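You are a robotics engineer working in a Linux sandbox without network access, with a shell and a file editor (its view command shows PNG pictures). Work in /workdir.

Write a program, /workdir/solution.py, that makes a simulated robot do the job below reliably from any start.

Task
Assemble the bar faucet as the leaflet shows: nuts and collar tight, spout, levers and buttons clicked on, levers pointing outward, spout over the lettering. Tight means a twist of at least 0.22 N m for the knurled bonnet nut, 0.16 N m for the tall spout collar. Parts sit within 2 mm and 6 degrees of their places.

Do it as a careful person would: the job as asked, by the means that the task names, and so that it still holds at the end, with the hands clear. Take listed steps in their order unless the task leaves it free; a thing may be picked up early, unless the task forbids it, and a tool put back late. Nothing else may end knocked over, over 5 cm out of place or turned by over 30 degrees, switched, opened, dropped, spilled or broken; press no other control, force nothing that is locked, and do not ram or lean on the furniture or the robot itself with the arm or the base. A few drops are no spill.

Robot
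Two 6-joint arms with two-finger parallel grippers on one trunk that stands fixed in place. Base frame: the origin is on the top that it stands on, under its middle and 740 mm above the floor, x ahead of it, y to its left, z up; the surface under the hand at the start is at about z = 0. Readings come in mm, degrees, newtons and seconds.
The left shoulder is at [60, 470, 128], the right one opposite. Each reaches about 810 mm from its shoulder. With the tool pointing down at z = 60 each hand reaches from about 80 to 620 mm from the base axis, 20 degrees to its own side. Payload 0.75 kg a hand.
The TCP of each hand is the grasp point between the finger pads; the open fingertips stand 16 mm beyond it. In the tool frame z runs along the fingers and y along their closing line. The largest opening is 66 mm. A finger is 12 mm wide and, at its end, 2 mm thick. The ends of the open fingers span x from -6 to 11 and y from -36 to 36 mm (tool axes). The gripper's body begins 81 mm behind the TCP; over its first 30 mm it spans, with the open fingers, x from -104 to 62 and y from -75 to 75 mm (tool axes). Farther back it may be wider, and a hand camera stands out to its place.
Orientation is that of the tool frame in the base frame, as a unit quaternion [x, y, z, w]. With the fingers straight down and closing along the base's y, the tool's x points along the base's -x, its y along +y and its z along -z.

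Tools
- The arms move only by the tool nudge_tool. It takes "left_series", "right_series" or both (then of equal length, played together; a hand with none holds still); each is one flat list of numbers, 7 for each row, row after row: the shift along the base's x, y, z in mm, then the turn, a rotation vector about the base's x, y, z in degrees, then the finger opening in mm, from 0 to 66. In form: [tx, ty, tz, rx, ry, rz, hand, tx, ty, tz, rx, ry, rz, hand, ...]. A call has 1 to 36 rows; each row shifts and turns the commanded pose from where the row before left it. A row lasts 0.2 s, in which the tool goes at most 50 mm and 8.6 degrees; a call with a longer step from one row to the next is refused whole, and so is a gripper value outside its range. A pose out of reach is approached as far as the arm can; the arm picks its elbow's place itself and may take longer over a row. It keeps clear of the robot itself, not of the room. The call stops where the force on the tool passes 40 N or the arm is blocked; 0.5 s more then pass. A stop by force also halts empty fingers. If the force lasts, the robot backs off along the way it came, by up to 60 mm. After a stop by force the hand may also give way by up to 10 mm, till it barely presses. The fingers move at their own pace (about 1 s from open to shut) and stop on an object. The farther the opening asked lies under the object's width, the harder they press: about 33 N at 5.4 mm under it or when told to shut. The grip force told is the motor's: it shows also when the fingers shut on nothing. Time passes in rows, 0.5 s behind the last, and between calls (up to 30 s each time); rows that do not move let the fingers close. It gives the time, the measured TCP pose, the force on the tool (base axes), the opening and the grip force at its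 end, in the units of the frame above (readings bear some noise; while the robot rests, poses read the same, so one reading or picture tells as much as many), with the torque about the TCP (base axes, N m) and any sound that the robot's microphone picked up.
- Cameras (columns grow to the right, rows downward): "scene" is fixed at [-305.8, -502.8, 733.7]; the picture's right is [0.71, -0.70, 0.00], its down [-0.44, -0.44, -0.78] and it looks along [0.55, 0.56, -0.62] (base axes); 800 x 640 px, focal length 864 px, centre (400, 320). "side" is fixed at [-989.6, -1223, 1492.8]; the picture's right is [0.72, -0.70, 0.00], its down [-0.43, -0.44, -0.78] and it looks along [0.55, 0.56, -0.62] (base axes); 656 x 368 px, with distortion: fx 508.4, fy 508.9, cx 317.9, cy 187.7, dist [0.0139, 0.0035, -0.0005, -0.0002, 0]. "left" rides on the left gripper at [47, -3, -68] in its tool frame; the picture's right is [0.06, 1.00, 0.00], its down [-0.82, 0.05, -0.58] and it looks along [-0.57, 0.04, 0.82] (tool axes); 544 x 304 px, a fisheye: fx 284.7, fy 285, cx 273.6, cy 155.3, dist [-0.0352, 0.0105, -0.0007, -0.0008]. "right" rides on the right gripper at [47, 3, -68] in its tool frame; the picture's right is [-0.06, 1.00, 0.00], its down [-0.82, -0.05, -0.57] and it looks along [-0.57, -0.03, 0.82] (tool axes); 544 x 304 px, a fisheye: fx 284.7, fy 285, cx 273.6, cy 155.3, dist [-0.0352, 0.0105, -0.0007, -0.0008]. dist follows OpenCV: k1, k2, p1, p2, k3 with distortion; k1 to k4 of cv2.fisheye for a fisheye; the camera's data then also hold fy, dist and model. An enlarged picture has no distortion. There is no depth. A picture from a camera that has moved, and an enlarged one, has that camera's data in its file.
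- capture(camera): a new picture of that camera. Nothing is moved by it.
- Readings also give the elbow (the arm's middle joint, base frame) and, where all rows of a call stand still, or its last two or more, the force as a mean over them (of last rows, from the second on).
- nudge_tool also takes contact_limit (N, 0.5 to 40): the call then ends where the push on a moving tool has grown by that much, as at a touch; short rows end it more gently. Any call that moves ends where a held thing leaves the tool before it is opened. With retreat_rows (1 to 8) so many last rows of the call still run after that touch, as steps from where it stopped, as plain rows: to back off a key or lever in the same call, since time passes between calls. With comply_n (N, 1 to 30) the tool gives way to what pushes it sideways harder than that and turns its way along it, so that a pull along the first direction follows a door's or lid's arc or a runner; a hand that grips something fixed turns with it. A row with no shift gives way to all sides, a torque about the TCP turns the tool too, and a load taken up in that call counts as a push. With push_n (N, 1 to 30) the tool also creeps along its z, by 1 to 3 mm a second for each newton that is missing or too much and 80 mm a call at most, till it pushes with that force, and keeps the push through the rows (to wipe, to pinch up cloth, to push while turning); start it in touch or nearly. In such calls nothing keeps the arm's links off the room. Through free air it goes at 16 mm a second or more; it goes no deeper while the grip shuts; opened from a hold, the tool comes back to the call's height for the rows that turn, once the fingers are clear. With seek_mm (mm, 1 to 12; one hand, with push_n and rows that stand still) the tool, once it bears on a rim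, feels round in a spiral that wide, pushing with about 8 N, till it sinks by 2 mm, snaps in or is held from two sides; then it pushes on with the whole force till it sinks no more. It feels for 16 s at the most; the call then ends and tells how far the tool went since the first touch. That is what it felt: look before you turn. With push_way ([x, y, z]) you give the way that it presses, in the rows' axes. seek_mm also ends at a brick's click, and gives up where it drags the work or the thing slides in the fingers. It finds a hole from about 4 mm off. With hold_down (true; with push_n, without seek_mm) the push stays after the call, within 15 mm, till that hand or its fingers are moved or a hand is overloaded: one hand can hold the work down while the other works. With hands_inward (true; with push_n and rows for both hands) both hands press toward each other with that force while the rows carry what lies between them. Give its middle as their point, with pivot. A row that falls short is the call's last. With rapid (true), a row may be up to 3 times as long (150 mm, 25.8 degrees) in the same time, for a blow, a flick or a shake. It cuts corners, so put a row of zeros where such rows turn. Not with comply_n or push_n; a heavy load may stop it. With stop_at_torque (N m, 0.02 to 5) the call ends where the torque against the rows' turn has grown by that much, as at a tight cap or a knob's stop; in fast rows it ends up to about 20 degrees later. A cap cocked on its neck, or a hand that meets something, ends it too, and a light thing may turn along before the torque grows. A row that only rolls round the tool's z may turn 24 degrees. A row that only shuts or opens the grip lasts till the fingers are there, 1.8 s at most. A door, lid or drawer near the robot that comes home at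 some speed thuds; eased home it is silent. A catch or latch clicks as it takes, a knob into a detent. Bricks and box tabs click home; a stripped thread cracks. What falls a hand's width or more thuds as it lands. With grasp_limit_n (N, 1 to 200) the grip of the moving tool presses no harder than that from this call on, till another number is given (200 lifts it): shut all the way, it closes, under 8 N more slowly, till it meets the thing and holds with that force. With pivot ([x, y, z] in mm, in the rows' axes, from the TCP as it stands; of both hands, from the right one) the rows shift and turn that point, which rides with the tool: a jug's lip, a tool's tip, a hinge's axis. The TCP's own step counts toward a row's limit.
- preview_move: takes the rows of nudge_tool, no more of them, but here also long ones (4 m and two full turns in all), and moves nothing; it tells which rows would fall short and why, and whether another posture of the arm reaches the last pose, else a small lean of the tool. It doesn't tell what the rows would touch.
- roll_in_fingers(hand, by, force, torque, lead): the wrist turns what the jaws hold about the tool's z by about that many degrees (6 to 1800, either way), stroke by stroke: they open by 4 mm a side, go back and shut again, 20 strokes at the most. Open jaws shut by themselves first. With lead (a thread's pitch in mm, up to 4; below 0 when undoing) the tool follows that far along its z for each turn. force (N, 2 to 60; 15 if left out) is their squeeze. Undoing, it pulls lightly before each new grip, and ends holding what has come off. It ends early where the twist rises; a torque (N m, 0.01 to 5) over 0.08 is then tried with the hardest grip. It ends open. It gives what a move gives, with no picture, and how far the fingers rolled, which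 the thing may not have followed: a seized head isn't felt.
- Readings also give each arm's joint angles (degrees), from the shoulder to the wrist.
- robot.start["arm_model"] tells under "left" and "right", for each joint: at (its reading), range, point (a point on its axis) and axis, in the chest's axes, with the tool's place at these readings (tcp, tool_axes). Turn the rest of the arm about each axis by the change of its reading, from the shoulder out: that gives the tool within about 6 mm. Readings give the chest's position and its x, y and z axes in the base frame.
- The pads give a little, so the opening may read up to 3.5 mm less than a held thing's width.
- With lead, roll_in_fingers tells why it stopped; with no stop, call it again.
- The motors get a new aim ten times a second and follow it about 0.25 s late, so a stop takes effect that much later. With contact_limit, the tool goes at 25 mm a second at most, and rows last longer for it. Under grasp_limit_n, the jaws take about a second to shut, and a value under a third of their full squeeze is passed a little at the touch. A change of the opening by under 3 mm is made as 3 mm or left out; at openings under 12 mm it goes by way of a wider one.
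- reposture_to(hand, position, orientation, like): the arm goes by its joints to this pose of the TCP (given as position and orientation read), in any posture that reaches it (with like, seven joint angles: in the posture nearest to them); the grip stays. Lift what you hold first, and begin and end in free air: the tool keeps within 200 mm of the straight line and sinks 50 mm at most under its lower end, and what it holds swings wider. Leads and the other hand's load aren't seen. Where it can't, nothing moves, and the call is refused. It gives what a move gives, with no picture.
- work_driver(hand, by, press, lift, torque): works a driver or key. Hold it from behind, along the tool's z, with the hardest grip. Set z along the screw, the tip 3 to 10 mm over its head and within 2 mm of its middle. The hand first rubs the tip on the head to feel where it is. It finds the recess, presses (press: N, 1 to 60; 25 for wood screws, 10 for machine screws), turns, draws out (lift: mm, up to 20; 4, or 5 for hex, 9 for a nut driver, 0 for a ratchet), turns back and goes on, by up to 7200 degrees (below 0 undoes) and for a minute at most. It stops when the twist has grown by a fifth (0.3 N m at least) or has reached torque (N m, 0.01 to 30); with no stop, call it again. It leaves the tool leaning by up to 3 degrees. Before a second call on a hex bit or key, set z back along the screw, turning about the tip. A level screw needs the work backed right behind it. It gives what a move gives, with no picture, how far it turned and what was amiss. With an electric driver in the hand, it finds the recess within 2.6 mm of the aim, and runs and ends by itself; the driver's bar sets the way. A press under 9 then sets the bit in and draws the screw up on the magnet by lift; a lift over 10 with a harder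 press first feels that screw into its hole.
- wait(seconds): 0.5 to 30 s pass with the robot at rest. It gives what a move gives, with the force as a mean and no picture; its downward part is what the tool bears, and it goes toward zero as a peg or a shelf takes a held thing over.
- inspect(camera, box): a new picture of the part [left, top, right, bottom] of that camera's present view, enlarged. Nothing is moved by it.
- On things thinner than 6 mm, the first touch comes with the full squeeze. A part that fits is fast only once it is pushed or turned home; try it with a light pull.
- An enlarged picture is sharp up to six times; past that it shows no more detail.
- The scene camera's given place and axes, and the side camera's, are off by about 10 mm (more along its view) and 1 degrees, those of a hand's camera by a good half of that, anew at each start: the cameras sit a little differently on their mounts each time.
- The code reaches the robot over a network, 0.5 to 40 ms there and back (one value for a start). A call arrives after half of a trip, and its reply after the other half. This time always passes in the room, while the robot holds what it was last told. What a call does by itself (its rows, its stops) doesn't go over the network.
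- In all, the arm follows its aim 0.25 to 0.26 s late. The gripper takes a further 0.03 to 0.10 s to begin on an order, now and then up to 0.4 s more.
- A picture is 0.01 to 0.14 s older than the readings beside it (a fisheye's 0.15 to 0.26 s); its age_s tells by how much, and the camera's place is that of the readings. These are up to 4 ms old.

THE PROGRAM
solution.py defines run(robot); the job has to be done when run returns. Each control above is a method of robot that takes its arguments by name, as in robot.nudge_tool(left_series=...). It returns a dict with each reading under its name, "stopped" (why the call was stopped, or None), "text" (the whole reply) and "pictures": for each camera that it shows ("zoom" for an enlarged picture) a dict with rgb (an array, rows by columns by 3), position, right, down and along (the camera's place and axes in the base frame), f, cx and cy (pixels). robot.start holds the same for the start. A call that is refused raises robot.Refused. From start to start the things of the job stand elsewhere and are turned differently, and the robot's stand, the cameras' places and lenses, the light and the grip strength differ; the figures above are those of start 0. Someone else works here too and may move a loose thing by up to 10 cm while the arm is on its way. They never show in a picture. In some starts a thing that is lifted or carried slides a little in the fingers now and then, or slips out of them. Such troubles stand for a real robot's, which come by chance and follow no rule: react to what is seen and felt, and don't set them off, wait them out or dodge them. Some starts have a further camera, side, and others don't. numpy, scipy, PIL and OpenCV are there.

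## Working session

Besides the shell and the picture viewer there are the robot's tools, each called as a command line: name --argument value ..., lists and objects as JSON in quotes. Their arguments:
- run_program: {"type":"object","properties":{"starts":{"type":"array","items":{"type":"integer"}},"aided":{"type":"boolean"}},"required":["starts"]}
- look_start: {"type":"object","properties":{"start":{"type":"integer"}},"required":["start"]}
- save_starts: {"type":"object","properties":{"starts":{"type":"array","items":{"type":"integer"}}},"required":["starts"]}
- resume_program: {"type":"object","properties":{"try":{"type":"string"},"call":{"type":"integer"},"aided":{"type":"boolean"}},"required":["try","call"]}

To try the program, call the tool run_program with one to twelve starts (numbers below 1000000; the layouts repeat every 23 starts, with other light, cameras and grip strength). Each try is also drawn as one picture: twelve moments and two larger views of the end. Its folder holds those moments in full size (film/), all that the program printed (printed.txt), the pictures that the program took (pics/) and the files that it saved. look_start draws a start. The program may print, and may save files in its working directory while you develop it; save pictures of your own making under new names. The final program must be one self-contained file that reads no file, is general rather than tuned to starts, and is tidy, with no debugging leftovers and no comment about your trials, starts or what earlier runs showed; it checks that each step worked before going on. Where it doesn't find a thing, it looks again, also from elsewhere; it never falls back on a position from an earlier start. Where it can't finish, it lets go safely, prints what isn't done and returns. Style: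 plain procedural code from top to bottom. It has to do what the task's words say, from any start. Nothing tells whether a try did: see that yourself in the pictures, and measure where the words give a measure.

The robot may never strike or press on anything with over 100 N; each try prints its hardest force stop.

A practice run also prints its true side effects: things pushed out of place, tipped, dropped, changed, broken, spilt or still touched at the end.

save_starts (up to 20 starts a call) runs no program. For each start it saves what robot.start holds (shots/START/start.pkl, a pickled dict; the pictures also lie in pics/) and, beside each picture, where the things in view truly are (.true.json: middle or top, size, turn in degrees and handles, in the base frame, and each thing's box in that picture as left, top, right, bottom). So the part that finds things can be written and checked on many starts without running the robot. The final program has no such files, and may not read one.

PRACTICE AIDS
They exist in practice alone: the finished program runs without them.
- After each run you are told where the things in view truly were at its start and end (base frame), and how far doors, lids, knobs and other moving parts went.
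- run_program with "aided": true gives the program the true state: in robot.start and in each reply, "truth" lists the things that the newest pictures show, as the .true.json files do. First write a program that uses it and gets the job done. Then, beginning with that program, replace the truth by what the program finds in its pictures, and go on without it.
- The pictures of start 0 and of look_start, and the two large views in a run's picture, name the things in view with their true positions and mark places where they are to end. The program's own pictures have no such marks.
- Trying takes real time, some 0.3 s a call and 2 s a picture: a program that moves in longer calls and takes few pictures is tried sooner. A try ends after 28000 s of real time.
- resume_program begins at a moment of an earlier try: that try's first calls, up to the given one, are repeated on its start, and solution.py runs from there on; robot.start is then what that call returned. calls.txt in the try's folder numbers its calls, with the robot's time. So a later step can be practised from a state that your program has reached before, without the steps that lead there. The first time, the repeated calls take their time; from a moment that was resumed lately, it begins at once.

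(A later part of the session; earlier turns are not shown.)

```bash
cd /workdir; cat src/00_head.py src/10_geometry.py src/20_arm.py
```

```text
"""Assemble the bar faucet with two arms and their hand cameras.

Lengths are in millimetres. A pose is a 4 x 4 matrix in the base frame unless its name says otherwise.
"""
import re
from itertools import product
from types import SimpleNamespace as Record

import cv2
import numpy as np
from scipy.spatial import cKDTree
from scipy.spatial.transform import Rotation

cv2.setNumThreads(1)
RANDOM = np.random.default_rng(0)
DEGREE = np.pi / 180
UP = np.array([0.0, 0.0, 1.0])
DOWN = np.diag([-1.0, 1.0, -1.0])


def need(condition, complaint):
    """Give up the step in hand unless the condition holds."""
    if not condition:
        raise RuntimeError(complaint)


# ---------------------------------------------------------------- geometry

def turn(vector):
    return cv2.Rodrigues(np.asarray(vector, float))[0]


def turn_vector(rotation):
    return Rotation.from_matrix(rotation).as_rotvec()


def about(axis, degrees):
    return turn(np.eye(3)["xyz".index(axis)] * degrees * DEGREE)


def nearest_rotation(matrix):
    left, _, right = np.linalg.svd(matrix)
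    return left @ right


def unit(vector):
    return vector / np.maximum(np.linalg.norm(vector, axis=-1, keepdims=True), 1e-9)


def pose(place=(0, 0, 0), rotation=np.eye(3)):
    result = np.eye(4)
    result[:3, :3], result[:3, 3] = rotation, place
    return result


def inverse(frame):
    return pose(-frame[:3, :3].T @ frame[:3, 3], frame[:3, :3].T)


def apply(frame, points):
    return np.asarray(points, float) @ frame[:3, :3].T + frame[:3, 3]


def raised(frame, height):
    return pose(UP * height) @ frame


def twisted(frame, twist):
    """The frame after a shift and a turn about its origin (six numbers, base axes)."""
    return pose(frame[:3, 3] + twist[:3], turn(twist[3:]) @ frame[:3, :3])


def twist_between(first, second):
    return np.r_[second[:3, 3] - first[:3, 3], turn_vector(second[:3, :3] @ first[:3, :3].T)]


def angle_between(first, second):
    return np.arccos(np.clip(unit(first) @ unit(second), -1, 1)) / DEGREE


def spread(across, height, tilt, yaw):
    """Covariance of a twist, from its deviations in millimetres and degrees."""
    return np.diag(np.r_[across, across, height, np.array([tilt, tilt, yaw]) * DEGREE] ** 2)


# ---------------------------------------------------------------- arms

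JOINTS = [0, 1, 3, 4, 5, 6]
WAIST, SHOULDER, ELBOW, WRIST = 0, 1, 2, 4
FRICTION = np.radians([0.14, 1.1, 0.33, 0.0, 0.17, 0.15])
STIFFNESS = np.array([0.8, 4.3, 4.0, 0.2, 0.63, 0.2]) / DEGREE
SAG = np.radians([0, 1.15, 0.65, 0, 0, 0])
WIDE_OPEN = 66.0


def make_arm(job, side):
    start = job.robot.start
    model = start["arm_model"][side]
    chest = np.round(start["chest position"])
    arm = Record(job=job, side=side, outward=1 if side == "left" else -1, opening=WIDE_OPEN, held=None, offsets=np.zeros(6), shift=np.zeros(3),
                 lag=np.zeros(6), table=np.zeros(3),
                 zero=np.radians(model["at"])[JOINTS],
                 limits=np.radians(np.array(model["range"])[JOINTS] + [4, -4]),
                 pivots=np.array(model["point"])[JOINTS] + chest,
                 axes=unit(np.array(model["axis"])[JOINTS]),
                 home=pose(model["tcp"] + chest, nearest_rotation(np.transpose(model["tool_axes"]))))
    arm.limits[[WAIST, SHOULDER, ELBOW, WRIST], 0] = np.radians([-70, -40, 26, 12])
    arm.limits[WAIST, 1] = np.radians(130)
    read(arm, start)
    arm.given_mount = arm.mount = inverse(tool_pose(arm)) @ camera_pose(start["pictures"][side])
    arm.lens = make_view(arm, start["pictures"][side])
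    return arm


def forward(arm, joints):
    """Tool pose, its Jacobian and the joints' pivots."""
    frame, axes, pivots = np.eye(4), [], []
    for axis, pivot, angle in zip(arm.axes, arm.pivots, joints - arm.zero):
        axes.append(frame[:3, :3] @ axis)
        pivots.append(apply(frame, pivot))
        rotation = turn(axis * angle)
        frame = frame @ pose(pivot - rotation @ pivot, rotation)
    tool, axes, pivots = frame @ arm.home, np.array(axes), np.array(pivots)
    return tool, np.hstack([np.cross(axes, tool[:3, 3] - pivots), axes]).T, pivots


def solve(arm, goal, joints):
    """Joint angles near the given ones that reach the goal, or None."""
    for _ in range(25):
        tool, jacobian, _ = forward(arm, joints)
        step = np.linalg.lstsq(jacobian, twist_between(tool, goal), rcond=None)[0]
        size = abs(step).max()
        joints = joints + step * min(1, 0.4 / (size + 1e-9))
        if size < 1e-3:
            return joints
    return None


def joints_for(arm, goal):
    """True joint angles, elbow up and within their limits, that reach the goal, or None."""
    outward = goal[:3, 3] - arm.pivots[0]
    joints = np.radians([0, 10, 90, 0, 80, 0.0])
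    joints[0] = np.arctan2(outward[1], outward[0]) * arm.axes[0, 2]
    tool, jacobian, _ = forward(arm, joints)
    joints[5] = twist_between(tool, goal)[3:] @ jacobian[3:, 5]
    joints = solve(arm, goal, joints)
    if joints is None:
        return None
    joints = (joints + np.pi) % (2 * np.pi) - np.pi
    low, high = arm.limits.T + arm.offsets
    return joints if (joints > low).all() and (joints < high).all() else None


def tool_pose(arm):
    return forward(arm, arm.joints + arm.offsets)[0]


def heading(arm):
    """The tool's yaw in degrees, as tool_rotation takes it."""
    return np.degrees(np.arctan2(*-tool_pose(arm)[1::-1, 0]))


def nearest_arm(job, place):
    return min(job.arms, key=lambda arm: np.linalg.norm((place - arm.pivots[0])[:2]))


def other_arm(arm):
    return next(other for other in arm.job.arms if other is not arm)


def read(arm, reply):
    """Take the arm's joint angles, its grip and the torques on its joints from a reply."""
    joints = np.radians(reply[arm.side + "_joint angles"])[JOINTS]
    tool, jacobian, pivots = forward(arm, joints)
    rows = np.vstack([np.eye(6) / DEGREE, jacobian[:3]])
    miss = np.r_[np.zeros(6), reply[arm.side + "_position"] + arm.shift - tool[:3, 3]]
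    arm.joints = joints + np.linalg.lstsq(rows, miss, rcond=None)[0]
    arm.width = reply[arm.side + "_width"]
    arm.squeeze = reply[arm.side + "_grasp_force"]
    moments = np.cross(pivots[WRIST] - pivots, reply[arm.side + "_ft_force"]) / 1000 + reply[arm.side + "_wrist_torque"]
    arm.torques = (jacobian[3:].T * moments).sum(1)


def call(job, control, **arguments):
    reply = getattr(job.robot, control)(**arguments)
    for arm in job.arms:
        read(arm, reply)
    # A part snaps or clicks as it goes home, and pops as it comes off again.
    for sound in re.findall("snap|click|pop", str(reply.get("heard"))):
        job.clicked = sound != "pop"
    return reply


def send(arm, rows, **options):
    """Play rows of shift and turn with the arm's present opening."""
    for first in range(0, len(rows), 36):
        series = [float(value) for row in rows[first:first + 36] for value in (*row, arm.opening)]
        reply = call(arm.job, "nudge_tool", **{arm.side + "_series": series}, **options)
        if reply["stopped"]:
            break
    if arm.held and (arm.width < KINDS[arm.held.kind].width - 6 or "left the tool" in str(reply["stopped"])):
        lost, arm.held = arm.held, None
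        arm.job.lost_at = arm.job.dropped_at = apply(tool_pose(arm), lost.in_hand[:3, 3])
        need(False, f"the {lost.kind} slipped out of the fingers")
    return reply


def rows_between(arm, commands):
    """Rows that take the arm's command through a series of joint angles."""
    tools, rows = [forward(arm, joints)[0] for joints in commands], []
    for first, second in zip(tools, tools[1:]):
        step = twist_between(first, second) / np.repeat([1, DEGREE], 3)
        count = int(max(np.linalg.norm(step[:3]) / 48, np.linalg.norm(step[3:]) / 8.4)) + 1
        rows += [step / count] * count
    return rows


def command(arm):
    """The joint angles that the motors aim at, reckoned from how the joints last moved and what they bear."""
    for joint, torques, slack in ((SHOULDER, (-23.5, -2, 3.8, 25), 0.6), (ELBOW, (-22, -1.8, 1.8, 22), 0.45)):
        felt = np.interp(arm.torques[joint], torques, FRICTION[joint] * np.array([1, 1, -1, -1]) + np.radians([5, 0, 0, -5]))
        if abs(felt - arm.lag[joint]) > slack * DEGREE:
            arm.lag[joint] = felt
    return arm.joints + arm.lag - SAG


def follow(arm, path, rest=3):
    """Run through a path of true joint angles, adding what each joint's friction swallows where it turns back."""
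    last, commands = arm.joints + arm.offsets, [command(arm)]
    for joints in path:
        arm.lag = np.where(abs(joints - last) > 0.02 * DEGREE, np.sign(joints - last) * FRICTION, arm.lag)
        last = joints
        commands.append(joints - arm.offsets + arm.lag - SAG)
    return send(arm, rows_between(arm, commands) + [np.zeros(6)] * rest)


def bear_down(arm, force):
    """Set the motors' aims so that the fingertips press straight down with this force; none takes the load off."""
    tool, jacobian, _ = forward(arm, arm.joints + arm.offsets)
    torques = -force / 1000 * (jacobian[2] + np.cross(jacobian[3:].T, 12 * tool[:3, 2])[:, 2])
    start, arm.lag = command(arm), torques / STIFFNESS + np.clip(torques / 0.5, -1, 1) * FRICTION
    return send(arm, rows_between(arm, np.linspace(start, arm.joints + arm.lag - SAG, 5)) + [np.zeros(6)] * 2)


def roll(arm, degrees, step, **options):
    """Turn the tool about its own z, clockwise as seen from behind it."""
    count = int(abs(degrees) / step) + 1
    row = np.r_[0, 0, 0, forward(arm, command(arm))[0][:3, 2] * degrees / count]
    return send(arm, [row] * count + [np.zeros(6)] * 2, **options)


def straight_path(arm, start, end, speed=36.0):
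    """Joint angles that take the tool along a straight line, at up to so many millimetres a row."""
    here, there = (forward(arm, joints)[0][:3, 3] for joints in (start, end))
    count = int(1.4 * max(np.linalg.norm(there - here) / speed, abs(end - start).max() / (8 * DEGREE))) + 1
    path = []
    for share in (1 - np.cos(np.arange(1, count + 1) * np.pi / count)) / 2:
        blend = start + share * (end - start)
        joints = solve(arm, pose(here + share * (there - here), forward(arm, blend)[0][:3, :3]), blend)
        path.append(np.clip(blend if joints is None else joints, *(arm.limits.T + arm.offsets)))
    return path


def move(arm, goal, speed=36.0):
    end = joints_for(arm, goal)
    need(end is not None, f"the {arm.side} arm cannot reach there")
    return follow(arm, straight_path(arm, arm.joints + arm.offsets, end, speed))


def miss(arm, goal, tip):
    """How far a point of the tool is from where it is to be."""
    return apply(goal, tip) - apply(tool_pose(arm), tip)


def inch(arm, goal, tip):
    """One short, exact step for a point of the tool; the sticky shoulder is spared where a slight lean will do."""
    joints = arm.joints + arm.offsets
    tool, jacobian, _ = forward(arm, joints)
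    jacobian[:3] += np.cross(jacobian[3:].T, tool[:3, :3] @ tip).T
    error = twist_between(tool @ pose(tip), goal @ pose(tip))
    step = np.linalg.solve(jacobian, error)
    sliding = step[SHOULDER] > 0 and arm.lag[SHOULDER] > 0.7 * DEGREE
    if not sliding and abs(step[SHOULDER]) < 1.2 * DEGREE:
        jacobian[:, SHOULDER] = 0
        weights = np.diag([1, 1, 1, 10, 10, 10.0])
        step = np.linalg.lstsq(weights @ jacobian, weights @ error, rcond=None)[0]
    count = int(np.linalg.norm(error[:3]) / 5) + 1
    return follow(arm, [joints + step * (row + 1) / count for row in range(count)], rest=1)


def lower(arm, goal, tip, tolerance=1.0, back=UP):
    """Come down to the goal from the given side in ever shorter steps, correcting sideways at each."""
    for _ in range(10):
        error = miss(arm, goal, tip)
        gap = -error @ back
        if gap < 1.2 and np.linalg.norm(error + gap * back) < tolerance:
            return True
        left = 0.4 * gap - 1 if gap > 5 else min(gap, 0)
        if inch(arm, pose(back * left) @ goal, tip)["stopped"]:
            break
    return False


def set_fingers(arm, opening, **options):
    arm.opening = min(opening, WIDE_OPEN)
    return send(arm, [np.zeros(6)] * 2, **options)


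def camera_pose(picture):
    return pose(picture["position"], nearest_rotation(np.transpose([picture[key] for key in ("right", "down", "along")])))
```

```bash
cd /workdir; cat src/30_vision.py src/40_models.py src/45_parts.py
```

```text
# ---------------------------------------------------------------- pictures

CELL = 2.0
CELLS = np.stack(np.mgrid[-40:660:CELL, -620:620:CELL], -1)
# Cross-sections of a finger in tool axes: z, least and greatest x, inner and outer y beyond half the opening.
FINGER = np.array([[15, -1.6, 8.6, -0.1, 1.2], [-25, -16.4, 16.4, 4, 19.5], [-36, -21, 25, 5, 21], [-62, -33, 25, 5, 21]])


def make_view(arm, picture):
    rgb = picture["rgb"]
    view = Record(arm=arm, rgb=rgb, size=np.array(rgb.shape[1::-1]), distances=None,
                  focal=np.array([picture["f"], picture.get("fy", picture["f"])]),
                  centre=np.array([picture["cx"], picture["cy"]]) - 0.5,
                  fisheye=picture["dist"] if picture.get("model") == "fisheye" else None,
                  image=np.log(cv2.GaussianBlur(rgb.astype(np.float32), (0, 0), 0.9) + 30),
                  joints=solve(arm, pose(arm.shift) @ camera_pose(picture) @ inverse(arm.given_mount), arm.joints))
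    view.tool = forward(arm, view.joints + arm.offsets)[0]
    view.pose = view.tool @ arm.mount
    view.mask = finger_mask(view, arm.width)
    return view


def look(arm, place=None, radius=None):
    """A picture from the hand's camera: all of it, or enlarged around a place."""
    robot = arm.job.robot
    if place is None:
        return make_view(arm, robot.capture(camera=arm.side)["pictures"][arm.side])
    point = apply(inverse(tool_pose(arm) @ arm.mount), place)
    half = np.clip(arm.lens.focal[0] * radius / np.linalg.norm(point), 45, arm.lens.size[1] / 2 - 1)
    middle = np.clip(to_pixels(arm.lens, point), half, arm.lens.size - half)
    box = [int(value) for value in (*(middle - half), *(middle + half))]
    return make_view(arm, robot.inspect(camera=arm.side, box=box)["pictures"]["zoom"])


def to_pixels(view, points):
    """Pixels of points given in the camera's axes."""
    if view.fisheye is None:
        return points[..., :2] / np.maximum(points[..., 2:], 1e-3) * view.focal + view.centre
    sideways = np.maximum(np.hypot(points[..., :1], points[..., 1:2]), 1e-6)
    angle = np.arctan2(sideways, points[..., 2:])
    bent = angle * np.polyval([*view.fisheye[::-1], 1], angle * angle)
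    return points[..., :2] / sideways * bent * view.focal + view.centre


def project(view, points):
    return to_pixels(view, apply(inverse(view.pose), points))


def sample(image, pixels):
    pixels = np.atleast_2d(pixels).astype(np.float32)
    grid = pixels if pixels.ndim == 3 else pixels[None]
    values = cv2.remap(image, grid, None, cv2.INTER_LINEAR, borderMode=cv2.BORDER_REPLICATE)
    return values if pixels.ndim == 3 else values[0]


def in_sight(view, pixels):
    inside = (pixels > 3).all(-1) & (pixels < view.size - 4).all(-1)
    return inside & (sample(view.mask, pixels) == 0) if inside.any() else inside


def finger_mask(view, width):
    """Which pixels the fingers cover."""
    mask = np.zeros(view.size[::-1], np.uint8)
    sections = np.vstack([np.linspace(first, second, 4) for first, second in zip(FINGER, FINGER[1:])])
    for side in (-1, 1):
        rims = [[(x, side * (width / 2 + y), z) for x in np.linspace(low, high, 4) for y in (inner, outer)]
                for z, low, high, inner, outer in sections]
        for first, second in zip(rims, rims[1:]):
            cover(mask, project(view, apply(view.tool, first + second)))
    return cv2.dilate(mask, np.ones((int(view.focal[0] / 55) | 1,) * 2, np.uint8))


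def cover(mask, pixels):
    return cv2.fillConvexPoly(mask, cv2.convexHull(np.clip(pixels, -2e4, 2e4).astype(np.int32)), 255)


def top_view(view, height):
    """The picture laid out on the cells of a level plane, and which of them it shows."""
    pixels = project(view, np.insert(CELLS, 2, height, 2))
    return sample(view.image, pixels), in_sight(view, pixels)


def best_rectangle(feature, half, margin, yaws):
    """The level pose of the rectangle whose cells stand out most against a margin around them."""
    steps = np.arange(-(np.hypot(*half) + margin) // CELL, (np.hypot(*half) + margin) // CELL + 2) * CELL
    offsets = np.stack(np.meshgrid(steps, steps, indexing="ij"), -1)
    best = (-np.inf, None)
    for yaw in yaws:
        beyond = (abs(offsets @ about("z", yaw)[:2, :2]) - half).max(2)
        inside, around = (beyond < 0) & (beyond > -2 * margin), (beyond >= 0) & (beyond < margin)
        response = cv2.filter2D(np.float32(feature), -1, np.float32(inside / inside.sum() - around / around.sum()))
        if response.max() > best[0]:
            best = response.max(), pose((*CELLS.reshape(-1, 2)[response.argmax()], 0), about("z", yaw))
    return best[1]


# ---------------------------------------------------------------- fitting edge models to pictures

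def ring(radius, z, y=0.0, count=28, x=0.0, arc=(0, 360), y_radius=None):
    """Edge points, each with its direction, around a level circle or oval."""
    angle = np.radians(arc[0] + (np.arange(count) + 0.5) / count * (arc[1] - arc[0]))
    cos, sin, zero, wide = np.cos(angle), np.sin(angle), np.zeros(count), y_radius or radius
    return np.c_[x + radius * cos, y + wide * sin, z + zero, unit(np.c_[-radius * sin, wide * cos, zero])]


def line(start, end, count):
    start, end = np.asarray(start, float), np.asarray(end, float)
    shares = (np.arange(count)[:, None] + 0.5) / count
    return np.c_[start + shares * (end - start), np.tile(unit(end - start), (count, 1))]


def rod(start, end, radius, outlined=True):
    """A solid cylinder: it hides edges, and its outline is an edge itself."""
    start, end = np.asarray(start, float), np.asarray(end, float)
    return Record(start=start, end=end, radius=radius, outlined=outlined)


def post(radius, low, high, y=0.0, outlined=True):
    return rod((0, y, low), (0, y, high), radius, outlined)


def make_model(edges, rods=()):
    return Record(edges=np.vstack(edges), rods=list(rods))


def placed(model, frame):
    edges = np.c_[apply(frame, model.edges[:, :3]), model.edges[:, 3:] @ frame[:3, :3].T]
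    return make_model([edges], [rod(apply(frame, r.start), apply(frame, r.end), r.radius, r.outlined) for r in model.rods])


def surface(model, frame):
    """Points all over a model's edges and rods."""
    points = [model.edges[:, :3]]
    for solid in model.rods:
        span = solid.end - solid.start
        rim = ring(solid.radius, 0, count=int(6 + solid.radius))[:, :2] @ np.linalg.svd(span[None])[2][1:]
        points += [centre + rim for centre in np.linspace(solid.start, solid.end, int(np.linalg.norm(span) / 6) + 2)]
    return apply(frame, np.vstack(points))


def hidden(points, eye, rods):
    result = np.zeros(len(points), bool)
    for solid in rods:
        length = np.linalg.norm(solid.end - solid.start)
        axis, offset, sight = (solid.end - solid.start) / length, points - solid.start, eye - points
        level, climb = offset @ axis, sight @ axis + 1e-6
        offset, sight = offset - level[:, None] * axis, sight - climb[:, None] * axis
        first, second = (0.2 - level) / climb, (length - 0.2 - level) / climb
        enter, leave = np.maximum(np.minimum(first, second), 0), np.minimum(np.maximum(first, second), 1)
        nearest = np.clip(-(offset * sight).sum(1) / ((sight * sight).sum(1) + 1e-9), enter, leave)
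        result |= (leave > enter) & (((offset + nearest[:, None] * sight) ** 2).sum(1) < (solid.radius - 0.15) ** 2)
    return result


def visible_edges(view, model, frame):
    """The model's edges and outlines that face the camera, in the base frame."""
    eye = apply(inverse(frame), view.pose[:3, 3])
    edges = [model.edges]
    for solid in model.rods:
        span, toward = solid.end - solid.start, eye - solid.start
        across = toward - unit(span) * (toward @ unit(span))
        distance = np.linalg.norm(across)
        count = int(np.linalg.norm(span) / 2.5 * distance / np.linalg.norm(toward))
        if solid.outlined and count and distance > 1.3 * solid.radius:
            cos = solid.radius / distance
            sideways = np.cross(unit(span), across) * np.sqrt(1 - cos * cos)
            for rim in (cos * (cos * across + sideways), cos * (cos * across - sideways)):
                edges.append(line(solid.start + rim, solid.end + rim, count))
    edges = np.vstack(edges)
    return placed(make_model([edges[~hidden(edges[:, :3], eye, model.rods)]]), frame).edges


def edges_in_picture(view, model, frame):
    """Visible edge points, their pixels and normals, and how far a twist of the model moves them along these."""
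    edges = visible_edges(view, model, frame)
    edges = edges[in_sight(view, project(view, edges[:, :3]))]
    points = edges[:, :3]
    pixels = project(view, points)
    slopes = np.stack([(project(view, points + 0.01 * axis) - pixels) * 100 for axis in np.eye(3)], 1)
    normals = unit(np.einsum("nji,nj->ni", slopes, edges[:, 3:])[:, ::-1] * [1, -1])
    slopes = np.einsum("nji,ni->nj", slopes, normals)
    return points, pixels, normals, np.c_[slopes, np.cross(points - frame[:3, 3], slopes)]


def edge_distances(view):
    """For eight directions, each pixel's distance from an edge of that direction."""
    if view.distances is None:
        slopes = [cv2.Sobel(view.image, -1, order, 1 - order, scale=500) for order in (1, 0)]
        strongest = (slopes[0] ** 2 + slopes[1] ** 2).argmax(2)[..., None]
        across, down = (np.take_along_axis(slope, strongest, 2)[..., 0] for slope in slopes)
        edges = (cv2.Canny(across.astype(np.int16), down.astype(np.int16), 60, 110, L2gradient=True) > 0) & (view.mask == 0)
        direction = np.arctan2(down, across) * 8 / np.pi
        view.distances = np.stack([
            cv2.distanceTransform(np.uint8(~edges | (abs((direction - index + 4) % 8 - 4) >= 1)), cv2.DIST_L2, 3)
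            for index in range(8)]).clip(0, 500)
    return view.distances


def closeness(view, pixels, normals, slack):
    """Mean nearness of edge points to picture edges of their direction, from 0 to 1."""
    direction = np.round(np.arctan2(normals[:, 1], normals[:, 0]) * 8 / np.pi).astype(int) % 8
    cells = np.clip(pixels + 0.5, 0, view.size - 1).astype(int)
    return (1 / (1 + (edge_distances(view)[direction, cells[..., 1], cells[..., 0]] / slack) ** 2)).mean(-1)


def scatter(covariance, count):
    return RANDOM.standard_normal((count, 6)) @ np.linalg.cholesky(covariance).T


def search(view, model, guess, covariance, keep=3):
    """The likeliest poses of a model near a guess, found by trying many and shaking the best."""
    points, _, normals, slopes = edges_in_picture(view, model, guess)
    if len(points) < 12:
        return []
    some = RANDOM.permutation(len(points))[:120]
    camera = inverse(view.pose)
    points, normals = np.float32(points[some] - guess[:3, 3]), normals[some]
    prior, metric = np.linalg.inv(covariance), slopes.T @ slopes / len(slopes)

    def merit(twists, slack):
        rotations = np.float32(camera[:3, :3] @ Rotation.from_rotvec(twists[:, 3:]).as_matrix())
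        moved = points @ rotations.transpose(0, 2, 1) + np.float32(apply(camera, guess[:3, 3] + twists[:, :3]))[:, None]
        return 100 * closeness(view, to_pixels(view, moved), normals, slack) - 0.5 * ((twists @ prior) * twists).sum(1)

    doubt = np.sqrt(np.trace(metric @ covariance))
    twists = np.vstack([np.zeros(6), scatter(1.5 * covariance, int(np.clip(30 * doubt ** 1.5, 200, 6000)))])
    slack = float(np.clip(doubt / 4, 1.5, 7))
    twists = twists[np.argsort(-merit(twists, slack))[:16]]
    for slack in np.geomspace(slack, 1.3, int(5 + slack)):
        trials = twists[:, None] + scatter(np.linalg.inv(3 * prior + 5 * metric / slack ** 2), 16 * 24).reshape(16, 24, 6)
        trials[:, 0] = twists
        merits = merit(trials.reshape(-1, 6), slack).reshape(16, 24)
        twists = trials[np.arange(16), merits.argmax(1)]
    best = []
    for twist in twists[np.argsort(-merits.max(1))]:
        if len(best) < keep and all((twist - other) @ metric @ (twist - other) > 4 for other in best):
            best.append(twist)
    return [twisted(guess, twist) for twist in best]


def edge_peaks(view, pixels, normals, reach):
    """The three strongest picture edges along each normal: their offsets and weights."""
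    steps = np.arange(-reach - 2, reach + 3)
    track = pixels[:, None] + steps[:, None] * normals[:, None]
    before, middle, after = (sample(view.image, track + shift * normals[:, None, ::-1] * [1, -1]) for shift in (-1.3, 0, 1.3))
    profile = (before + middle + after) / 3
    slope = np.linalg.norm(profile[:, 2:] - profile[:, :-2], axis=2) / 2
    crosswise = np.linalg.norm(after - before, axis=2)[:, 2:-2] / 2.6
    left, peak, right = slope[:, :-2], slope[:, 1:-1], slope[:, 2:]
    strength = np.maximum(peak - crosswise - 0.007, 0) * ((peak > left) & (peak >= right))
    offsets = steps[2:-2] + 0.5 * (left - right) / np.minimum(left - 2 * peak + right, -1e-6)
    order = np.argsort(-strength, 1)[:, :3]
    strength, offsets = np.take_along_axis(strength, order, 1), np.take_along_axis(offsets, order, 1)
    return np.where(strength > 0, offsets, 1e3), strength / (strength + 0.025)


def refine(views, model, frame, guess, covariance):
    """Pull a model onto the edges of one or more pictures. The score is the share of its edges that were found."""
    prior = np.linalg.inv(covariance)
    for reach, slacks in ((7, (5, 3.5, 2.5, 1.8)), (3, (1.8, 1.5, 1.5))):
        found = []
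        for view in views:
            _, pixels, normals, slopes = edges_in_picture(view, model, frame)
            if len(pixels):
                found.append((slopes, *edge_peaks(view, pixels, normals, reach)))
        if sum(len(item[0]) for item in found) < 12:
            return None
        slopes, offsets, weights = (np.vstack(item) for item in zip(*found))
        strayed, twist = twist_between(guess, frame), np.zeros(6)
        for slack in slacks:
            gaps = offsets - (slopes @ twist)[:, None]
            pulls = weights / (1 + (gaps / slack) ** 2) ** 2
            score = pulls.max(1).mean()
            pulls = pulls ** 2 / (pulls.sum(1, keepdims=True) + 1e-9) * 2 / slack ** 2
            information = (slopes.T * pulls.sum(1)) @ slopes
            twist += np.linalg.solve(information + prior, (pulls * gaps).sum(1) @ slopes - prior @ (twist + strayed))
        frame = twisted(frame, twist)
    strayed += twist
    return Record(pose=frame, score=score, count=len(slopes), information=information,
                  merit=100 * score - 0.5 * strayed @ prior @ strayed)


def fit(views, model, guess, covariance, tries=1, good=0.75):
    """The best pose of a model near a guess, or None; the search starts anew from elsewhere till it is good."""
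    best = None
    for twist in np.vstack([np.zeros(6), scatter(1.5 * covariance, tries - 1)]):
        fits = [refine(views, model, frame, guess, covariance) for frame in search(views[-1], model, twisted(guess, twist), covariance)]
        best = max(filter(None, [best, *fits]), key=lambda found: found.merit, default=None)
        if best and best.score > good:
            break
    return best


def evidence(view, model, frame):
    """How clearly a picture shows a model's edges, their weakest direction most; those that fall on each other count once."""
    _, pixels, normals, slopes = edges_in_picture(view, model, frame)
    if len(pixels) < 12:
        return 0.0
    offsets, weights = edge_peaks(view, pixels, normals, 3)
    hits = (weights / (1 + (offsets / 1.5) ** 2) ** 2).max(1)
    near = 1.5 * np.linalg.norm(slopes[:, :3], axis=1).max()
    shares = 1 / np.exp(-((pixels[:, None] - pixels) ** 2).sum(2) / near ** 2).sum(1)
    shown = np.linalg.solve((normals.T * shares) @ normals + 0.1 * np.eye(2), (normals.T * shares * hits) @ normals)
    return (np.sort(np.linalg.eigvals(shown).real) @ [0.7, 0.3] - 0.2) * shares.sum() ** 0.5

# ---------------------------------------------------------------- the faucet's parts

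PORT_SPACING = 50.8
PORT_TOP = 72.0
BLOCK_TOP = -36.2
BLOCK_HALF = np.array([60.2, 110.5])
LETTERING = -43.15


def block_edges():
    """The tap body's block and lettering; origin on top of the middle port, x away from the lettering, y toward HOT."""
    x, z, (depth, length) = LETTERING, BLOCK_TOP, BLOCK_HALF
    edges = [line((side * depth, -105, z - 1.6), (side * depth, 105, z - 1.6), 24) for side in (-1, 1)]
    edges += [line((-55, side * length, z - 1.6), (55, side * length, z - 1.6), 14) for side in (-1, 1)]
    edges += [line((x - 7, y, z), (x + (7 if y > 50 else 4), y, z), 4) for y in (73.1, 70.0, 63.2, 60.1, 35.8, 32.6)]
    edges += [line((x - 4, y, z), (x + 4, y, z), 4) for y in (-53.7, -56.5, -65.7, -68.5)]
    edges += [line((x + 7.6, 28.3, z), (x + 7.6, 40.3, z), 4), line((x - 6.8, -55, z), (x - 6.8, -63, z), 4)]
    edges += [ring(7.9, z, 49.6, 16, x, y_radius=7.8), ring(5.4, z, 49.6, 12, x, y_radius=4.6),
              ring(7.0, z, -44.75, 16, x, y_radius=6.9), ring(4.7, z, -44.75, 12, x, y_radius=4.0),
              ring(7.0, z, -30.5, 10, x, (-10, 190), 6.9)]
    return edges


def port_model():
    rims = [ring(radius, z, count=20) for radius, z in ((9.45, -1.55), (10.5, 0), (12.6, 0), (13.55, -1.55))]
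    return make_model(rims, [post(13.55, BLOCK_TOP, -1.3)])


def joined(models):
    return make_model([model.edges for model in models], [solid for model in models for solid in model.rods])


BARE_BODY = joined([make_model(block_edges())] + [placed(port_model(), pose((0, y * PORT_SPACING, 0))) for y in (-1, 0, 1)])


def turned_model(rings, posts, rods=()):
    """A round part about z, from its rings (radius, z) and its solid lengths (radius, low, high)."""
    return make_model([ring(radius, z, count=int(12 + 1.3 * radius)) for radius, z in rings],
                      [post(*length) for length in posts] + list(rods))


def cover_model():
    edges = [ring(14.1, 8, y * PORT_SPACING) for y in (-1, 0, 1)]
    for radius, z in ((25, 8), (25, -8)):
        edges += [ring(radius, z, 55 * side, 20, arc=(0, 180 * side)) for side in (-1, 1)]
        edges += [line((radius * side, -55, z), (radius * side, 55, z), 24) for side in (-1, 1)]
    return make_model(edges, [post(24.5, -8, 7.9, y, False) for y in np.linspace(-55, 55, 12)])


def spout_model():
    """Origin on the stem's axis under the flange; the outlet lies toward -x."""
    arch = [(42.5 * (np.cos(angle) - 1), 0, 87.5 + 42.5 * np.sin(angle)) for angle in np.linspace(0, np.pi, 11)]
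    tube = [(0, 0, 5), *arch, (-85, 0, 80)]
    return make_model([ring(10.8, 0), ring(10.8, 2.1), ring(7.5, 4.8), ring(8.7, 80.7, x=-85), ring(8.7, 66.7, x=-85)],
                      [rod(start, end, 6.8) for start, end in zip(tube, tube[1:])]
                      + [rod((-85, 0, 66.7), (-85, 0, 80.7), 8.7), post(10.8, 0, 2.1), post(7.5, -44, 0)])


MODELS = {
    "cover": cover_model(),
    "seal": turned_model([(2.9, 5.3), (8.05, 5.3), (9, 4.2), (9, -4.5)], [(9, -4.5, 4.2), (8, 4, 5.3, 0, False)]),
    "cartridge": turned_model([(2.8, 23), (4, 21.8), (4, 6.7), (6.2, 6), (6.2, -6), (12.5, -6), (12.5, -8.3), (9.1, -22.1), (8, -23)],
                              [(4, 6.7, 21.8), (6.2, -6, 6), (12.5, -8.3, -6), (9.1, -22.1, -8.3)]),
    "nut": turned_model([(6.9, 16), (16.8, 16), (17.6, 3.5), (17.5, -15.8)], [(17.5, -15.8, 3.5), (16.9, 3.5, 16, 0, False)]),
    "collar": turned_model([(9, 22), (14.7, 22), (17.4, 19.1), (17.4, -1), (17.4, -4.2), (17.2, -22), (15.1, -22)],
                           [(17.4, -22, 19.1), (14.7, 19, 22, 0, False)]),
    "lever": turned_model([(8.1, 12.8), (9.1, 14), (13.6, 14), (14, 9.4), (14, 2.7), (14, -13.8)], [(14, -13.8, 13.3)],
                          [rod((13, 0, -4), (29, 0, -1), 4.6), rod((29, 0, -1), (61.5, 0, 7), 4.3)]),
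    "button": turned_model([(8, 4.7), (8, -4.7)], [(8, -4.7, 4.7)]),
    "spout": spout_model(),
}

SKINS = {name: surface(model, pose()) for name, model in MODELS.items()}
ANY_WAY = range(0, 360, 15)


def kind(half, width, hold, reach, slant, **particulars):
    """How a part is found and handled.

    half: half its height; width and hold: its width and the height where it is pinched; reach: how far it reaches out from
    its middle; slant: the most that the fingers may slant against its axis while it is mounted. yaws, pitches and shifts
    span its grips. rests, leans and droop are the angles at which it may lie, fineness the step in which its yaw is
    searched, anchors its striking spots, and paint the points of which the share painted shows one of its tints.
    """
    usual = dict(squeeze=200, yaws=ANY_WAY, pitches=(0, 15, -15, 30, -30, 45, -45), shifts=(0,), pinch=np.array([3.3, 0, 12]),
                 middle=(0, 0, 0), rests=(0, 90, 180), leans=(12, 25), droop=0, fineness=15, anchors=[(0, 0, 0)],
                 tints=(), paint=ring(5, 0)[:, :3], painted=0.4)
    return Record(half=half, width=width, hold=hold, reach=reach, slant=slant, **{**usual, **particulars})


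KINDS = {
    "cover": kind(8, 50, -1, 80, 30, yaws=(90, 270), pitches=(0, 15, -15, 25, -25, 40, -40), shifts=(0, 25, -25, 48, -48),
                  rests=(0,), leans=(), anchors=[(0, 0, 8), (0, 28, 8), (0, 56, 8)]),
    "seal": kind(5.25, 18, 3.3, 10, 15, squeeze=12, rests=(0, 90), leans=(20, 38, 55), tints=("black",)),
    "cartridge": kind(23, 12, 2.5, 24, 30, rests=(0, 76, 90, 107), tints=("brass",), paint=line((0, 0, 0), (0, 0, 20), 20)[:, :3]),
    "nut": kind(16, 35, 2, 22, 30, paint=ring(5, 16)[:, :3]),
    "collar": kind(22, 35, 10, 26, 45, pitches=(0, 35, -35, 45, -45, 55, -55), rests=(90, 0, 180)),
    "lever": kind(14, 28, 0, 42, 15, yaws=(-40, -20, 0, 20, 40, 140, 160, 180, 200, 220), middle=(22, 0, 0), rests=(0, 90, 180, 270),
                  leans=(20,), droop=9, tints=("red", "blue"), paint=np.vstack([ring(4, 9), ring(14, 6)])[:, :3], painted=0.1),
    "button": kind(5.5, 16, 3.5, 10, 15, squeeze=20, rests=(0, 90), leans=(20, 38, 55), tints=("red", "blue")),
    "spout": kind(44, 14, 18, 80, 60, yaws=(*range(30, 106, 15), *range(255, 331, 15)), pitches=(48, 54), middle=(-42, 0, 65),
                  rests=(90, 270), leans=(), fineness=6, anchors=[(0, 0, 0), (0, 0, -40), (-85, 0, 73)]),
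}


def make_part(kind_name, frame, colour=None, merit=4.0):
    """A part with its pose, how surely it was seen, where it was picked up and how it lies in the hand."""
    return Record(kind=kind_name, colour=colour, pose=frame, merit=merit, home=frame, in_hand=None, fitted=False)


def middle_of(part):
    return apply(part.pose, KINDS[part.kind].middle)


def make_spot(kind_name, port, entry, release, height, colour=None, yaws=ANY_WAY, rim=-np.inf):
    """A place on the tap body, with the part's height over the ports where it starts to go on, is let go, and ends,
    and the height of a rim that stops the fingertips."""
    return Record(kind=kind_name, y=port * PORT_SPACING, entry=entry, release=release, height=height, colour=colour, yaws=yaws, rim=rim,
                  name=f"the {colour + ' ' if colour else ''}{kind_name} at the {('middle', 'hot', 'cold')[port]} port",
                  seat=None, on=False, turned=0, tight=False, done=False)


def leaflet_steps():
    sides = ((1, "red"), (-1, "blue"))
    return ([make_spot("cover", 0, 8, -28, -28, yaws=(0, 180))]
            + [make_spot("seal", port, 5.25, 1.5, -21, rim=0) for port in (1, 0, -1)]
            + [make_spot("cartridge", port, 23, 8, 8) for port, _ in sides]
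            + [make_spot("nut", port, 47, 2.5, -2) for port, _ in sides]
            + [make_spot("collar", 0, 22, 8.9, 4.4)]
            + [make_spot("lever", port, 45, 30.5, 29, colour, (90 * port,)) for port, colour in sides]
            + [make_spot("button", port, 48.5, 45.5, 44, colour, rim=43) for port, colour in sides]
            + [make_spot("spout", 0, 70.4, 28, 27.4, yaws=(0,))])
```

```bash
cd /workdir; cat src/50_calibrate.py src/60_plan.py
```

```text
# ---------------------------------------------------------------- calibrating each arm on its fingers and on the tap body

SIGHT = np.array([-0.33, 0.0, 0.94])
# Six joint offsets, the twist of the camera's mount, and the body's x, y and yaw.
CALIBRATION_DOUBT = np.r_[np.radians([0.6, 0.8, 0.8, 2.5, 2.5, 2.5]), 6, 6, 6, np.radians([0.7] * 3), 40, 40, 0.3]
# Yaw, lean and distance of the pictures taken for it.
CALIBRATION_VIEWS = [(0, 0, 250), (40, 0, 180), (85, 0, 200), (60, 20, 360), (20, 25, 180), (-30, 10, 240), (-80, 0, 190),
                     (-20, 0, 150)]


def tool_rotation(arm, place, yaw, lean):
    """Fingers down, turned by the yaw and pointing away from the arm's base by the lean."""
    outward = unit((place - arm.pivots[0]) * [1, 1, 0])
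    return turn(np.cross(outward, UP) * lean * DEGREE) @ about("z", yaw) @ DOWN


def vantage(arm, place, distance, yaw, lean):
    """The tool pose from which the camera sees the place clear of the fingers."""
    rotation = tool_rotation(arm, place, yaw, lean)
    return pose(place - rotation @ (arm.mount[:3, 3] + distance * SIGHT), rotation)


def face(arm, place, distance, yaw, lean=0):
    """Go straight to a vantage, leaning further outward if it is out of reach."""
    goals = [vantage(arm, place, distance, yaw, lean + more) for more in range(0, 50, 5)]
    move(arm, next((goal for goal in goals if joints_for(arm, goal) is not None), goals[0]))


def body_at(x, y, yaw):
    return pose((x, y, PORT_TOP), turn(UP * yaw))


def finger_model(width):
    edges = []
    for side in (-1, 1):
        corners = np.array([[15.3, 16.9, -19.8], [8.6, 1.1, 14.7], [8.6, -0.1, 14.7], [-1.6, -0.1, 14.7], [-14.4, 3.5, -19.8]])
        corners = (corners + [0, width / 2, 0]) * [1, side, 1]
        edges += [line(corners[0], corners[1], 16), line(corners[2], corners[3], 10), line(corners[3], corners[4], 16)]
    return make_model(edges)


def calibration_gap(arm, state, sighting):
    """The twist from where a picture shows the fingers or the body to where the calibration has them."""
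    tool = forward(arm, sighting.joints + state[:6])[0]
    seen = tool @ twisted(arm.given_mount, state[6:12]) @ sighting.relative
    return twist_between(seen, tool if sighting.fingers else body_at(*state[12:]))


def calibration_slopes(arm, state, sighting):
    gap = calibration_gap(arm, state, sighting)
    steps = CALIBRATION_DOUBT * 1e-3
    return gap, np.transpose([calibration_gap(arm, state + step, sighting) - gap for step in np.diag(steps)]) / steps


def adjust(arm, calibration):
    """Fit the arm's offsets, the camera's mount and the body's place to all sightings so far."""
    state = calibration.state
    for _ in range(3):
        information = np.diag(CALIBRATION_DOUBT ** -2.0)
        pull = -information @ np.r_[state[:12], np.zeros(3)]
        for sighting in calibration.sightings:
            gap, slopes = calibration_slopes(arm, state, sighting)
            sighting.misfit = gap @ sighting.weight @ gap
            weight = sighting.weight / (1 + sighting.misfit / 20 * (sighting.passes > 1))
            information += slopes.T @ weight @ slopes
            pull -= slopes.T @ weight @ gap
            sighting.passes += 1
        state = state + np.linalg.solve(information, pull)
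    calibration.state, calibration.doubt = state, np.linalg.inv(information)
    calibration.body = body_at(*state[12:])
    arm.offsets, arm.mount = state[:6].copy(), twisted(arm.given_mount, state[6:12])


def add_sighting(arm, calibration, view, model, guess, fingers=False):
    """Fit a model where the calibration expects it and, if it is there, learn from it."""
    sighting = Record(joints=view.joints, relative=inverse(view.pose) @ guess, fingers=fingers, passes=0)
    slopes = calibration_slopes(arm, calibration.state, sighting)[1]
    floor = spread(0.25, 0.25, 0.08, 0.08)
    found = fit([view], model, guess, 1.5 * slopes @ calibration.doubt @ slopes.T + 9 * floor, *((30, 0.8) if fingers else (5, 0.6)))
    if found is None or found.score < 0.4 or found.count < 60:
        return False
    sighting.relative = inverse(view.pose) @ found.pose
    sighting.weight = np.linalg.inv(np.linalg.inv(found.information + 1e-6 * np.eye(6)) + floor)
    calibration.sightings.append(sighting)
    adjust(arm, calibration)
    return True


def sight_fingers(arm, calibration):
    view = look(arm, tool_pose(arm)[:3, 3], 60)
    view.mask[:] = 0
    return add_sighting(arm, calibration, view, finger_model(arm.width), view.tool, fingers=True)


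def spot_body(view):
    """The x, y and yaw at which a picture shows a row of three brass ports."""
    image, seen = top_view(view, PORT_TOP - 12)
    seen &= np.linalg.norm(CELLS - view.pose[:2, 3], axis=2) < 1.2 * view.pose[2, 3]
    warmth = (image[..., 0] + image[..., 1]) / 2 - image[..., 2]
    frame = best_rectangle(np.clip(warmth - np.median(warmth[seen]), 0, 0.7) * seen, (14, 64), 14, range(-45, 46, 3))
    return (*frame[:2, 3], np.arctan2(frame[1, 0], frame[0, 0]))


def calibrate(arm):
    """Find the arm's joint offsets and its camera's mount from pictures; gives the tap body's x, y and yaw."""
    for first_yaw in (0, 30, -30, 60):
        arm.offsets, arm.mount = np.zeros(6), arm.given_mount
        calibration = Record(state=np.zeros(15), doubt=np.diag(CALIBRATION_DOUBT ** 2), sightings=[])
        face(arm, np.array([290.0, 0, 50]), 290, -arm.outward * first_yaw)
        spot = sight_fingers(arm, calibration) and spot_body(look(arm))
        if not spot:
            continue
        calibration.state[12:] = spot
        calibration.doubt[12:, 12:] = np.diag([5, 5, 3 * DEGREE]) ** 2
        body = body_at(*spot)
        if not add_sighting(arm, calibration, look(arm, apply(body, (0, 0, -20)), 140), BARE_BODY, body):
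            continue
        for index, (yaw, lean, distance) in enumerate(CALIBRATION_VIEWS):
            body = calibration.body
            face(arm, apply(body, (-15, 25 * arm.outward, -20)), distance, -arm.outward * yaw, lean)
            add_sighting(arm, calibration, look(arm, apply(body, (-10, 0, -20)), 110), BARE_BODY, body)
            if index % 3 == 0:
                sight_fingers(arm, calibration)
        good = [sighting.fingers for sighting in calibration.sightings if sighting.misfit < 25]
        if good.count(True) >= 2 and good.count(False) >= 6:
            return calibration.state[12:]
    need(False, "the tap body was not found")


def rebase(arm, seen, agreed):
    """Turn and shift the arm's model so that it has the tap body where both arms agree it is."""
    arm.offsets[0] += (agreed[2] - seen[2]) * arm.axes[0, 2]
    base = arm.pivots[0]
    arm.shift = body_at(*agreed)[:3, 3] - base - turn(UP * (agreed[2] - seen[2])) @ (body_at(*seen)[:3, 3] - base)
    arm.pivots, arm.home = arm.pivots + arm.shift, pose(arm.shift) @ arm.home

# ---------------------------------------------------------------- keeping clear of things

# A wall stands to the left, at job.wall; to the right lies other people's work.
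NEAREST_WALL, SIDE_LIMIT = 575.0, 630.0
# Balls that hold the gripper's body and the wrist, in tool axes: x, y, z, radius.
HAND_BALLS = np.array([(-10, y, -92, 26) for y in np.linspace(-56, 56, 7)]
                      + [(51, 0, -76, 18), (30, 0, -95, 20), (-50, 0, -110, 26), (-78, 0, -112, 28), (-100, 0, -116, 28),
                         (0, 0, -130, 40), (0, 0, -165, 40), (0, 0, -200, 42)])


def hand_balls(opening, held=None):
    """Balls that hold the fingers, the hand and its load, in tool axes."""
    sections = np.vstack([np.linspace(first, second, count, endpoint=False)
                          for first, second, count in zip(FINGER, FINGER[1:], (7, 2, 3))])
    fingers = [(x, side * (opening / 2 + y), z, 0) for z, low, high, inner, outer in sections
               for x in np.linspace(low, high, 3) for y in (inner, outer) for side in (-1, 1)]
    load = surface(MODELS[held.kind], held.in_hand)[::4] if held else np.zeros((0, 3))
    return np.vstack([fingers, HAND_BALLS, np.c_[load, np.zeros(len(load))]])


def arm_balls(arm, joints, hand):
    """The hand's balls and those of the forearm and the broad upper arm, in the base frame."""
    tool, jacobian, pivots = forward(arm, joints)
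    hinge = jacobian[3:, SHOULDER]
    corner = pivots[SHOULDER] + 0.98 * turn(hinge * -11.3 * DEGREE) @ (pivots[ELBOW] - pivots[SHOULDER])
    links = np.vstack([np.linspace(pivots[ELBOW], pivots[WRIST], 8), corner + 25 * hinge, corner - 25 * hinge])
    return np.vstack([np.c_[apply(tool, hand[:, :3]), hand[:, 3]], np.c_[links, np.full(len(links), 26)]])


def floor_at(job, points, body=True):
    """Height of the table, or of the board or block on it, under each point."""
    height = np.zeros(len(points))
    for slab in job.slabs + [Record(pose=raised(job.body, BLOCK_TOP), half=BLOCK_HALF)] * body:
        inside = (abs(apply(inverse(slab.pose), points)[:, :2]) < slab.half).all(1)
        height = np.maximum(height, inside * slab.pose[2, 3])
    return height


def obstacles(job, but=None, port=None):
    """Points on everything but one part, or but the stack on the port at this y."""
    points = job.fixtures + [apply(job.body, np.vstack(block_edges())[:, :3])]
    points += [surface(MODELS[part.kind], part.pose) for part in job.loose if part is not but]
    if port is None:
        points.append(surface(BARE_BODY, job.body))
    points += [surface(MODELS[spot.kind], job.body @ spot.seat) for spot in job.steps
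               if spot.on and (port is None or spot.y != port and spot.kind != "cover")]
    return cKDTree(np.vstack(points))


def clearance(arm, tree, joints, hand):
    """The least room between the arm and the things, the wall or its own base, and its least height over the floor."""
    balls = arm_balls(arm, joints, hand)
    centres, radii = balls[:, :3], balls[:, 3]
    room = np.min([tree.query(centres, distance_upper_bound=100)[0], arm.job.wall - centres[:, 1], SIDE_LIMIT + centres[:, 1]], 0)
    x, y, z = (apply(forward(arm, joints - arm.offsets)[0], hand[:, :3]) - arm.pivots[0] * [1, 1, 0]).T
    from_base = (np.maximum(np.hypot(x, y) - 103 - 0.2 * z, z - 90) - hand[:, 3]).min()
    # The robot itself holds the hand off its base, so a tight fit there may be tried.
    from_base = max(from_base, 4 + from_base / 3)
    return min((room - radii).min(), from_base, 50), (centres[:, 2] - radii - floor_at(arm.job, centres)).min()


def room_at(arm, tree, goal, hand):
    """The clearance of the arm at a tool pose; negative where it cannot go."""
    joints = joints_for(arm, goal)
    return (-100, -100) if joints is None else clearance(arm, tree, joints, hand)


def lifted(arm, joints, height, radius=0):
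    """Joint angles that hold the tool at this height over where it is, or farther out at this radius, leaning if need be."""
    tool = forward(arm, joints)[0]
    span = (tool[:3, 3] - arm.pivots[0]) * [1, 1, 0]
    place = tool[:3, 3] + UP * max(height - tool[2, 3], 0) + unit(span) * max(radius - np.linalg.norm(span), 0)
    for lean in range(0, 60, 6):
        result = joints_for(arm, pose(place, turn(np.cross(unit(span), UP) * lean * DEGREE) @ tool[:3, :3]))
        if result is not None:
            return result
    return joints


def rise(arm, height):
    start = arm.joints + arm.offsets
    return follow(arm, straight_path(arm, start, lifted(arm, start, tool_pose(arm)[2, 3] + height), 15))


def route(arm, end):
    """A path to these joint angles that rises over whatever is in the way and reaches out where the elbow would meet the wall."""
    start = arm.joints + arm.offsets
    tree, hand = obstacles(arm.job), hand_balls(max(arm.width, arm.opening), arm.held)

    def room(joints):
        return min(clearance(arm, tree, joints, hand))

    enough, choices = min(20, room(start) - 2, room(end) - 2), []
    for height, radius in product((0, 130, 170, 210, 250, 290), (0, 330)):
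        stops = [start, lifted(arm, start, height, radius), lifted(arm, end, height, radius), end]
        legs = [straight_path(arm, first, second) if abs(first - second).max() > 0.01 else []
                for first, second in zip(stops, stops[1:])]
        near, far = (min(map(room, leg), default=50) for leg in (legs[0] + legs[2], legs[1]))
        choices.append(Record(spare=min(near - enough, far - 20), least=min(near, far), path=sum(legs, []) or [end]))
        if choices[-1].spare >= 0:
            break
    choices = [choice for choice in choices if choice.least > min(enough, 0) - 10]
    need(choices, f"the {arm.side} arm has no clear way there")
    return max(choices, key=lambda choice: choice.spare).path


def travel(arm, goal):
    end = joints_for(arm, goal)
    need(end is not None, f"the {arm.side} arm cannot reach there")
    follow(arm, route(arm, end))
    need(np.linalg.norm(miss(arm, goal, np.zeros(3))) < 22, f"the {arm.side} arm was held up on its way")


def viewpoint(arm, place, distance, yaw=None):
    """A vantage with room around it, as upright and as near to the given yaw, or else the hand's present one, as can be."""
    tree, hand = obstacles(arm.job), hand_balls(max(arm.width, arm.opening), arm.held)
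    yaw, choices = heading(arm) if yaw is None else yaw, []
    ways = product((0, 40, 90, 150), (0, 10, 20, 30, 45, -15, -30), range(-180, 180, 30))
    for farther, lean, change in sorted(ways, key=lambda way: way[0] + 2.5 * abs(way[1]) + 0.45 * abs(way[2])):
        goal = vantage(arm, place, distance + farther, yaw + change, lean)
        sight = np.linspace(place + ring(9, 4, count=6)[:, :3], apply(goal, arm.mount[:3, 3]), 30)[2:].reshape(-1, 3)
        choices.append((min(room_at(arm, tree, goal, hand)), goal))
        if choices[-1][0] > 22 and (sight[:, 2] > floor_at(arm.job, sight)).all():
            return goal
    room, goal = max(choices, key=lambda choice: min(choice[0], 22))
    need(room > 8, f"the {arm.side} arm has no room to look there")
    return goal


def park(arm):
    if np.linalg.norm(tool_pose(arm)[:3, 3] - parking(arm)[:3, 3]) > 40:
        travel(arm, parking(arm))


def parking(arm):
    return pose((260, 260 * arm.outward, 260), DOWN)


def make_way_for(arm):
    park(other_arm(arm))
```

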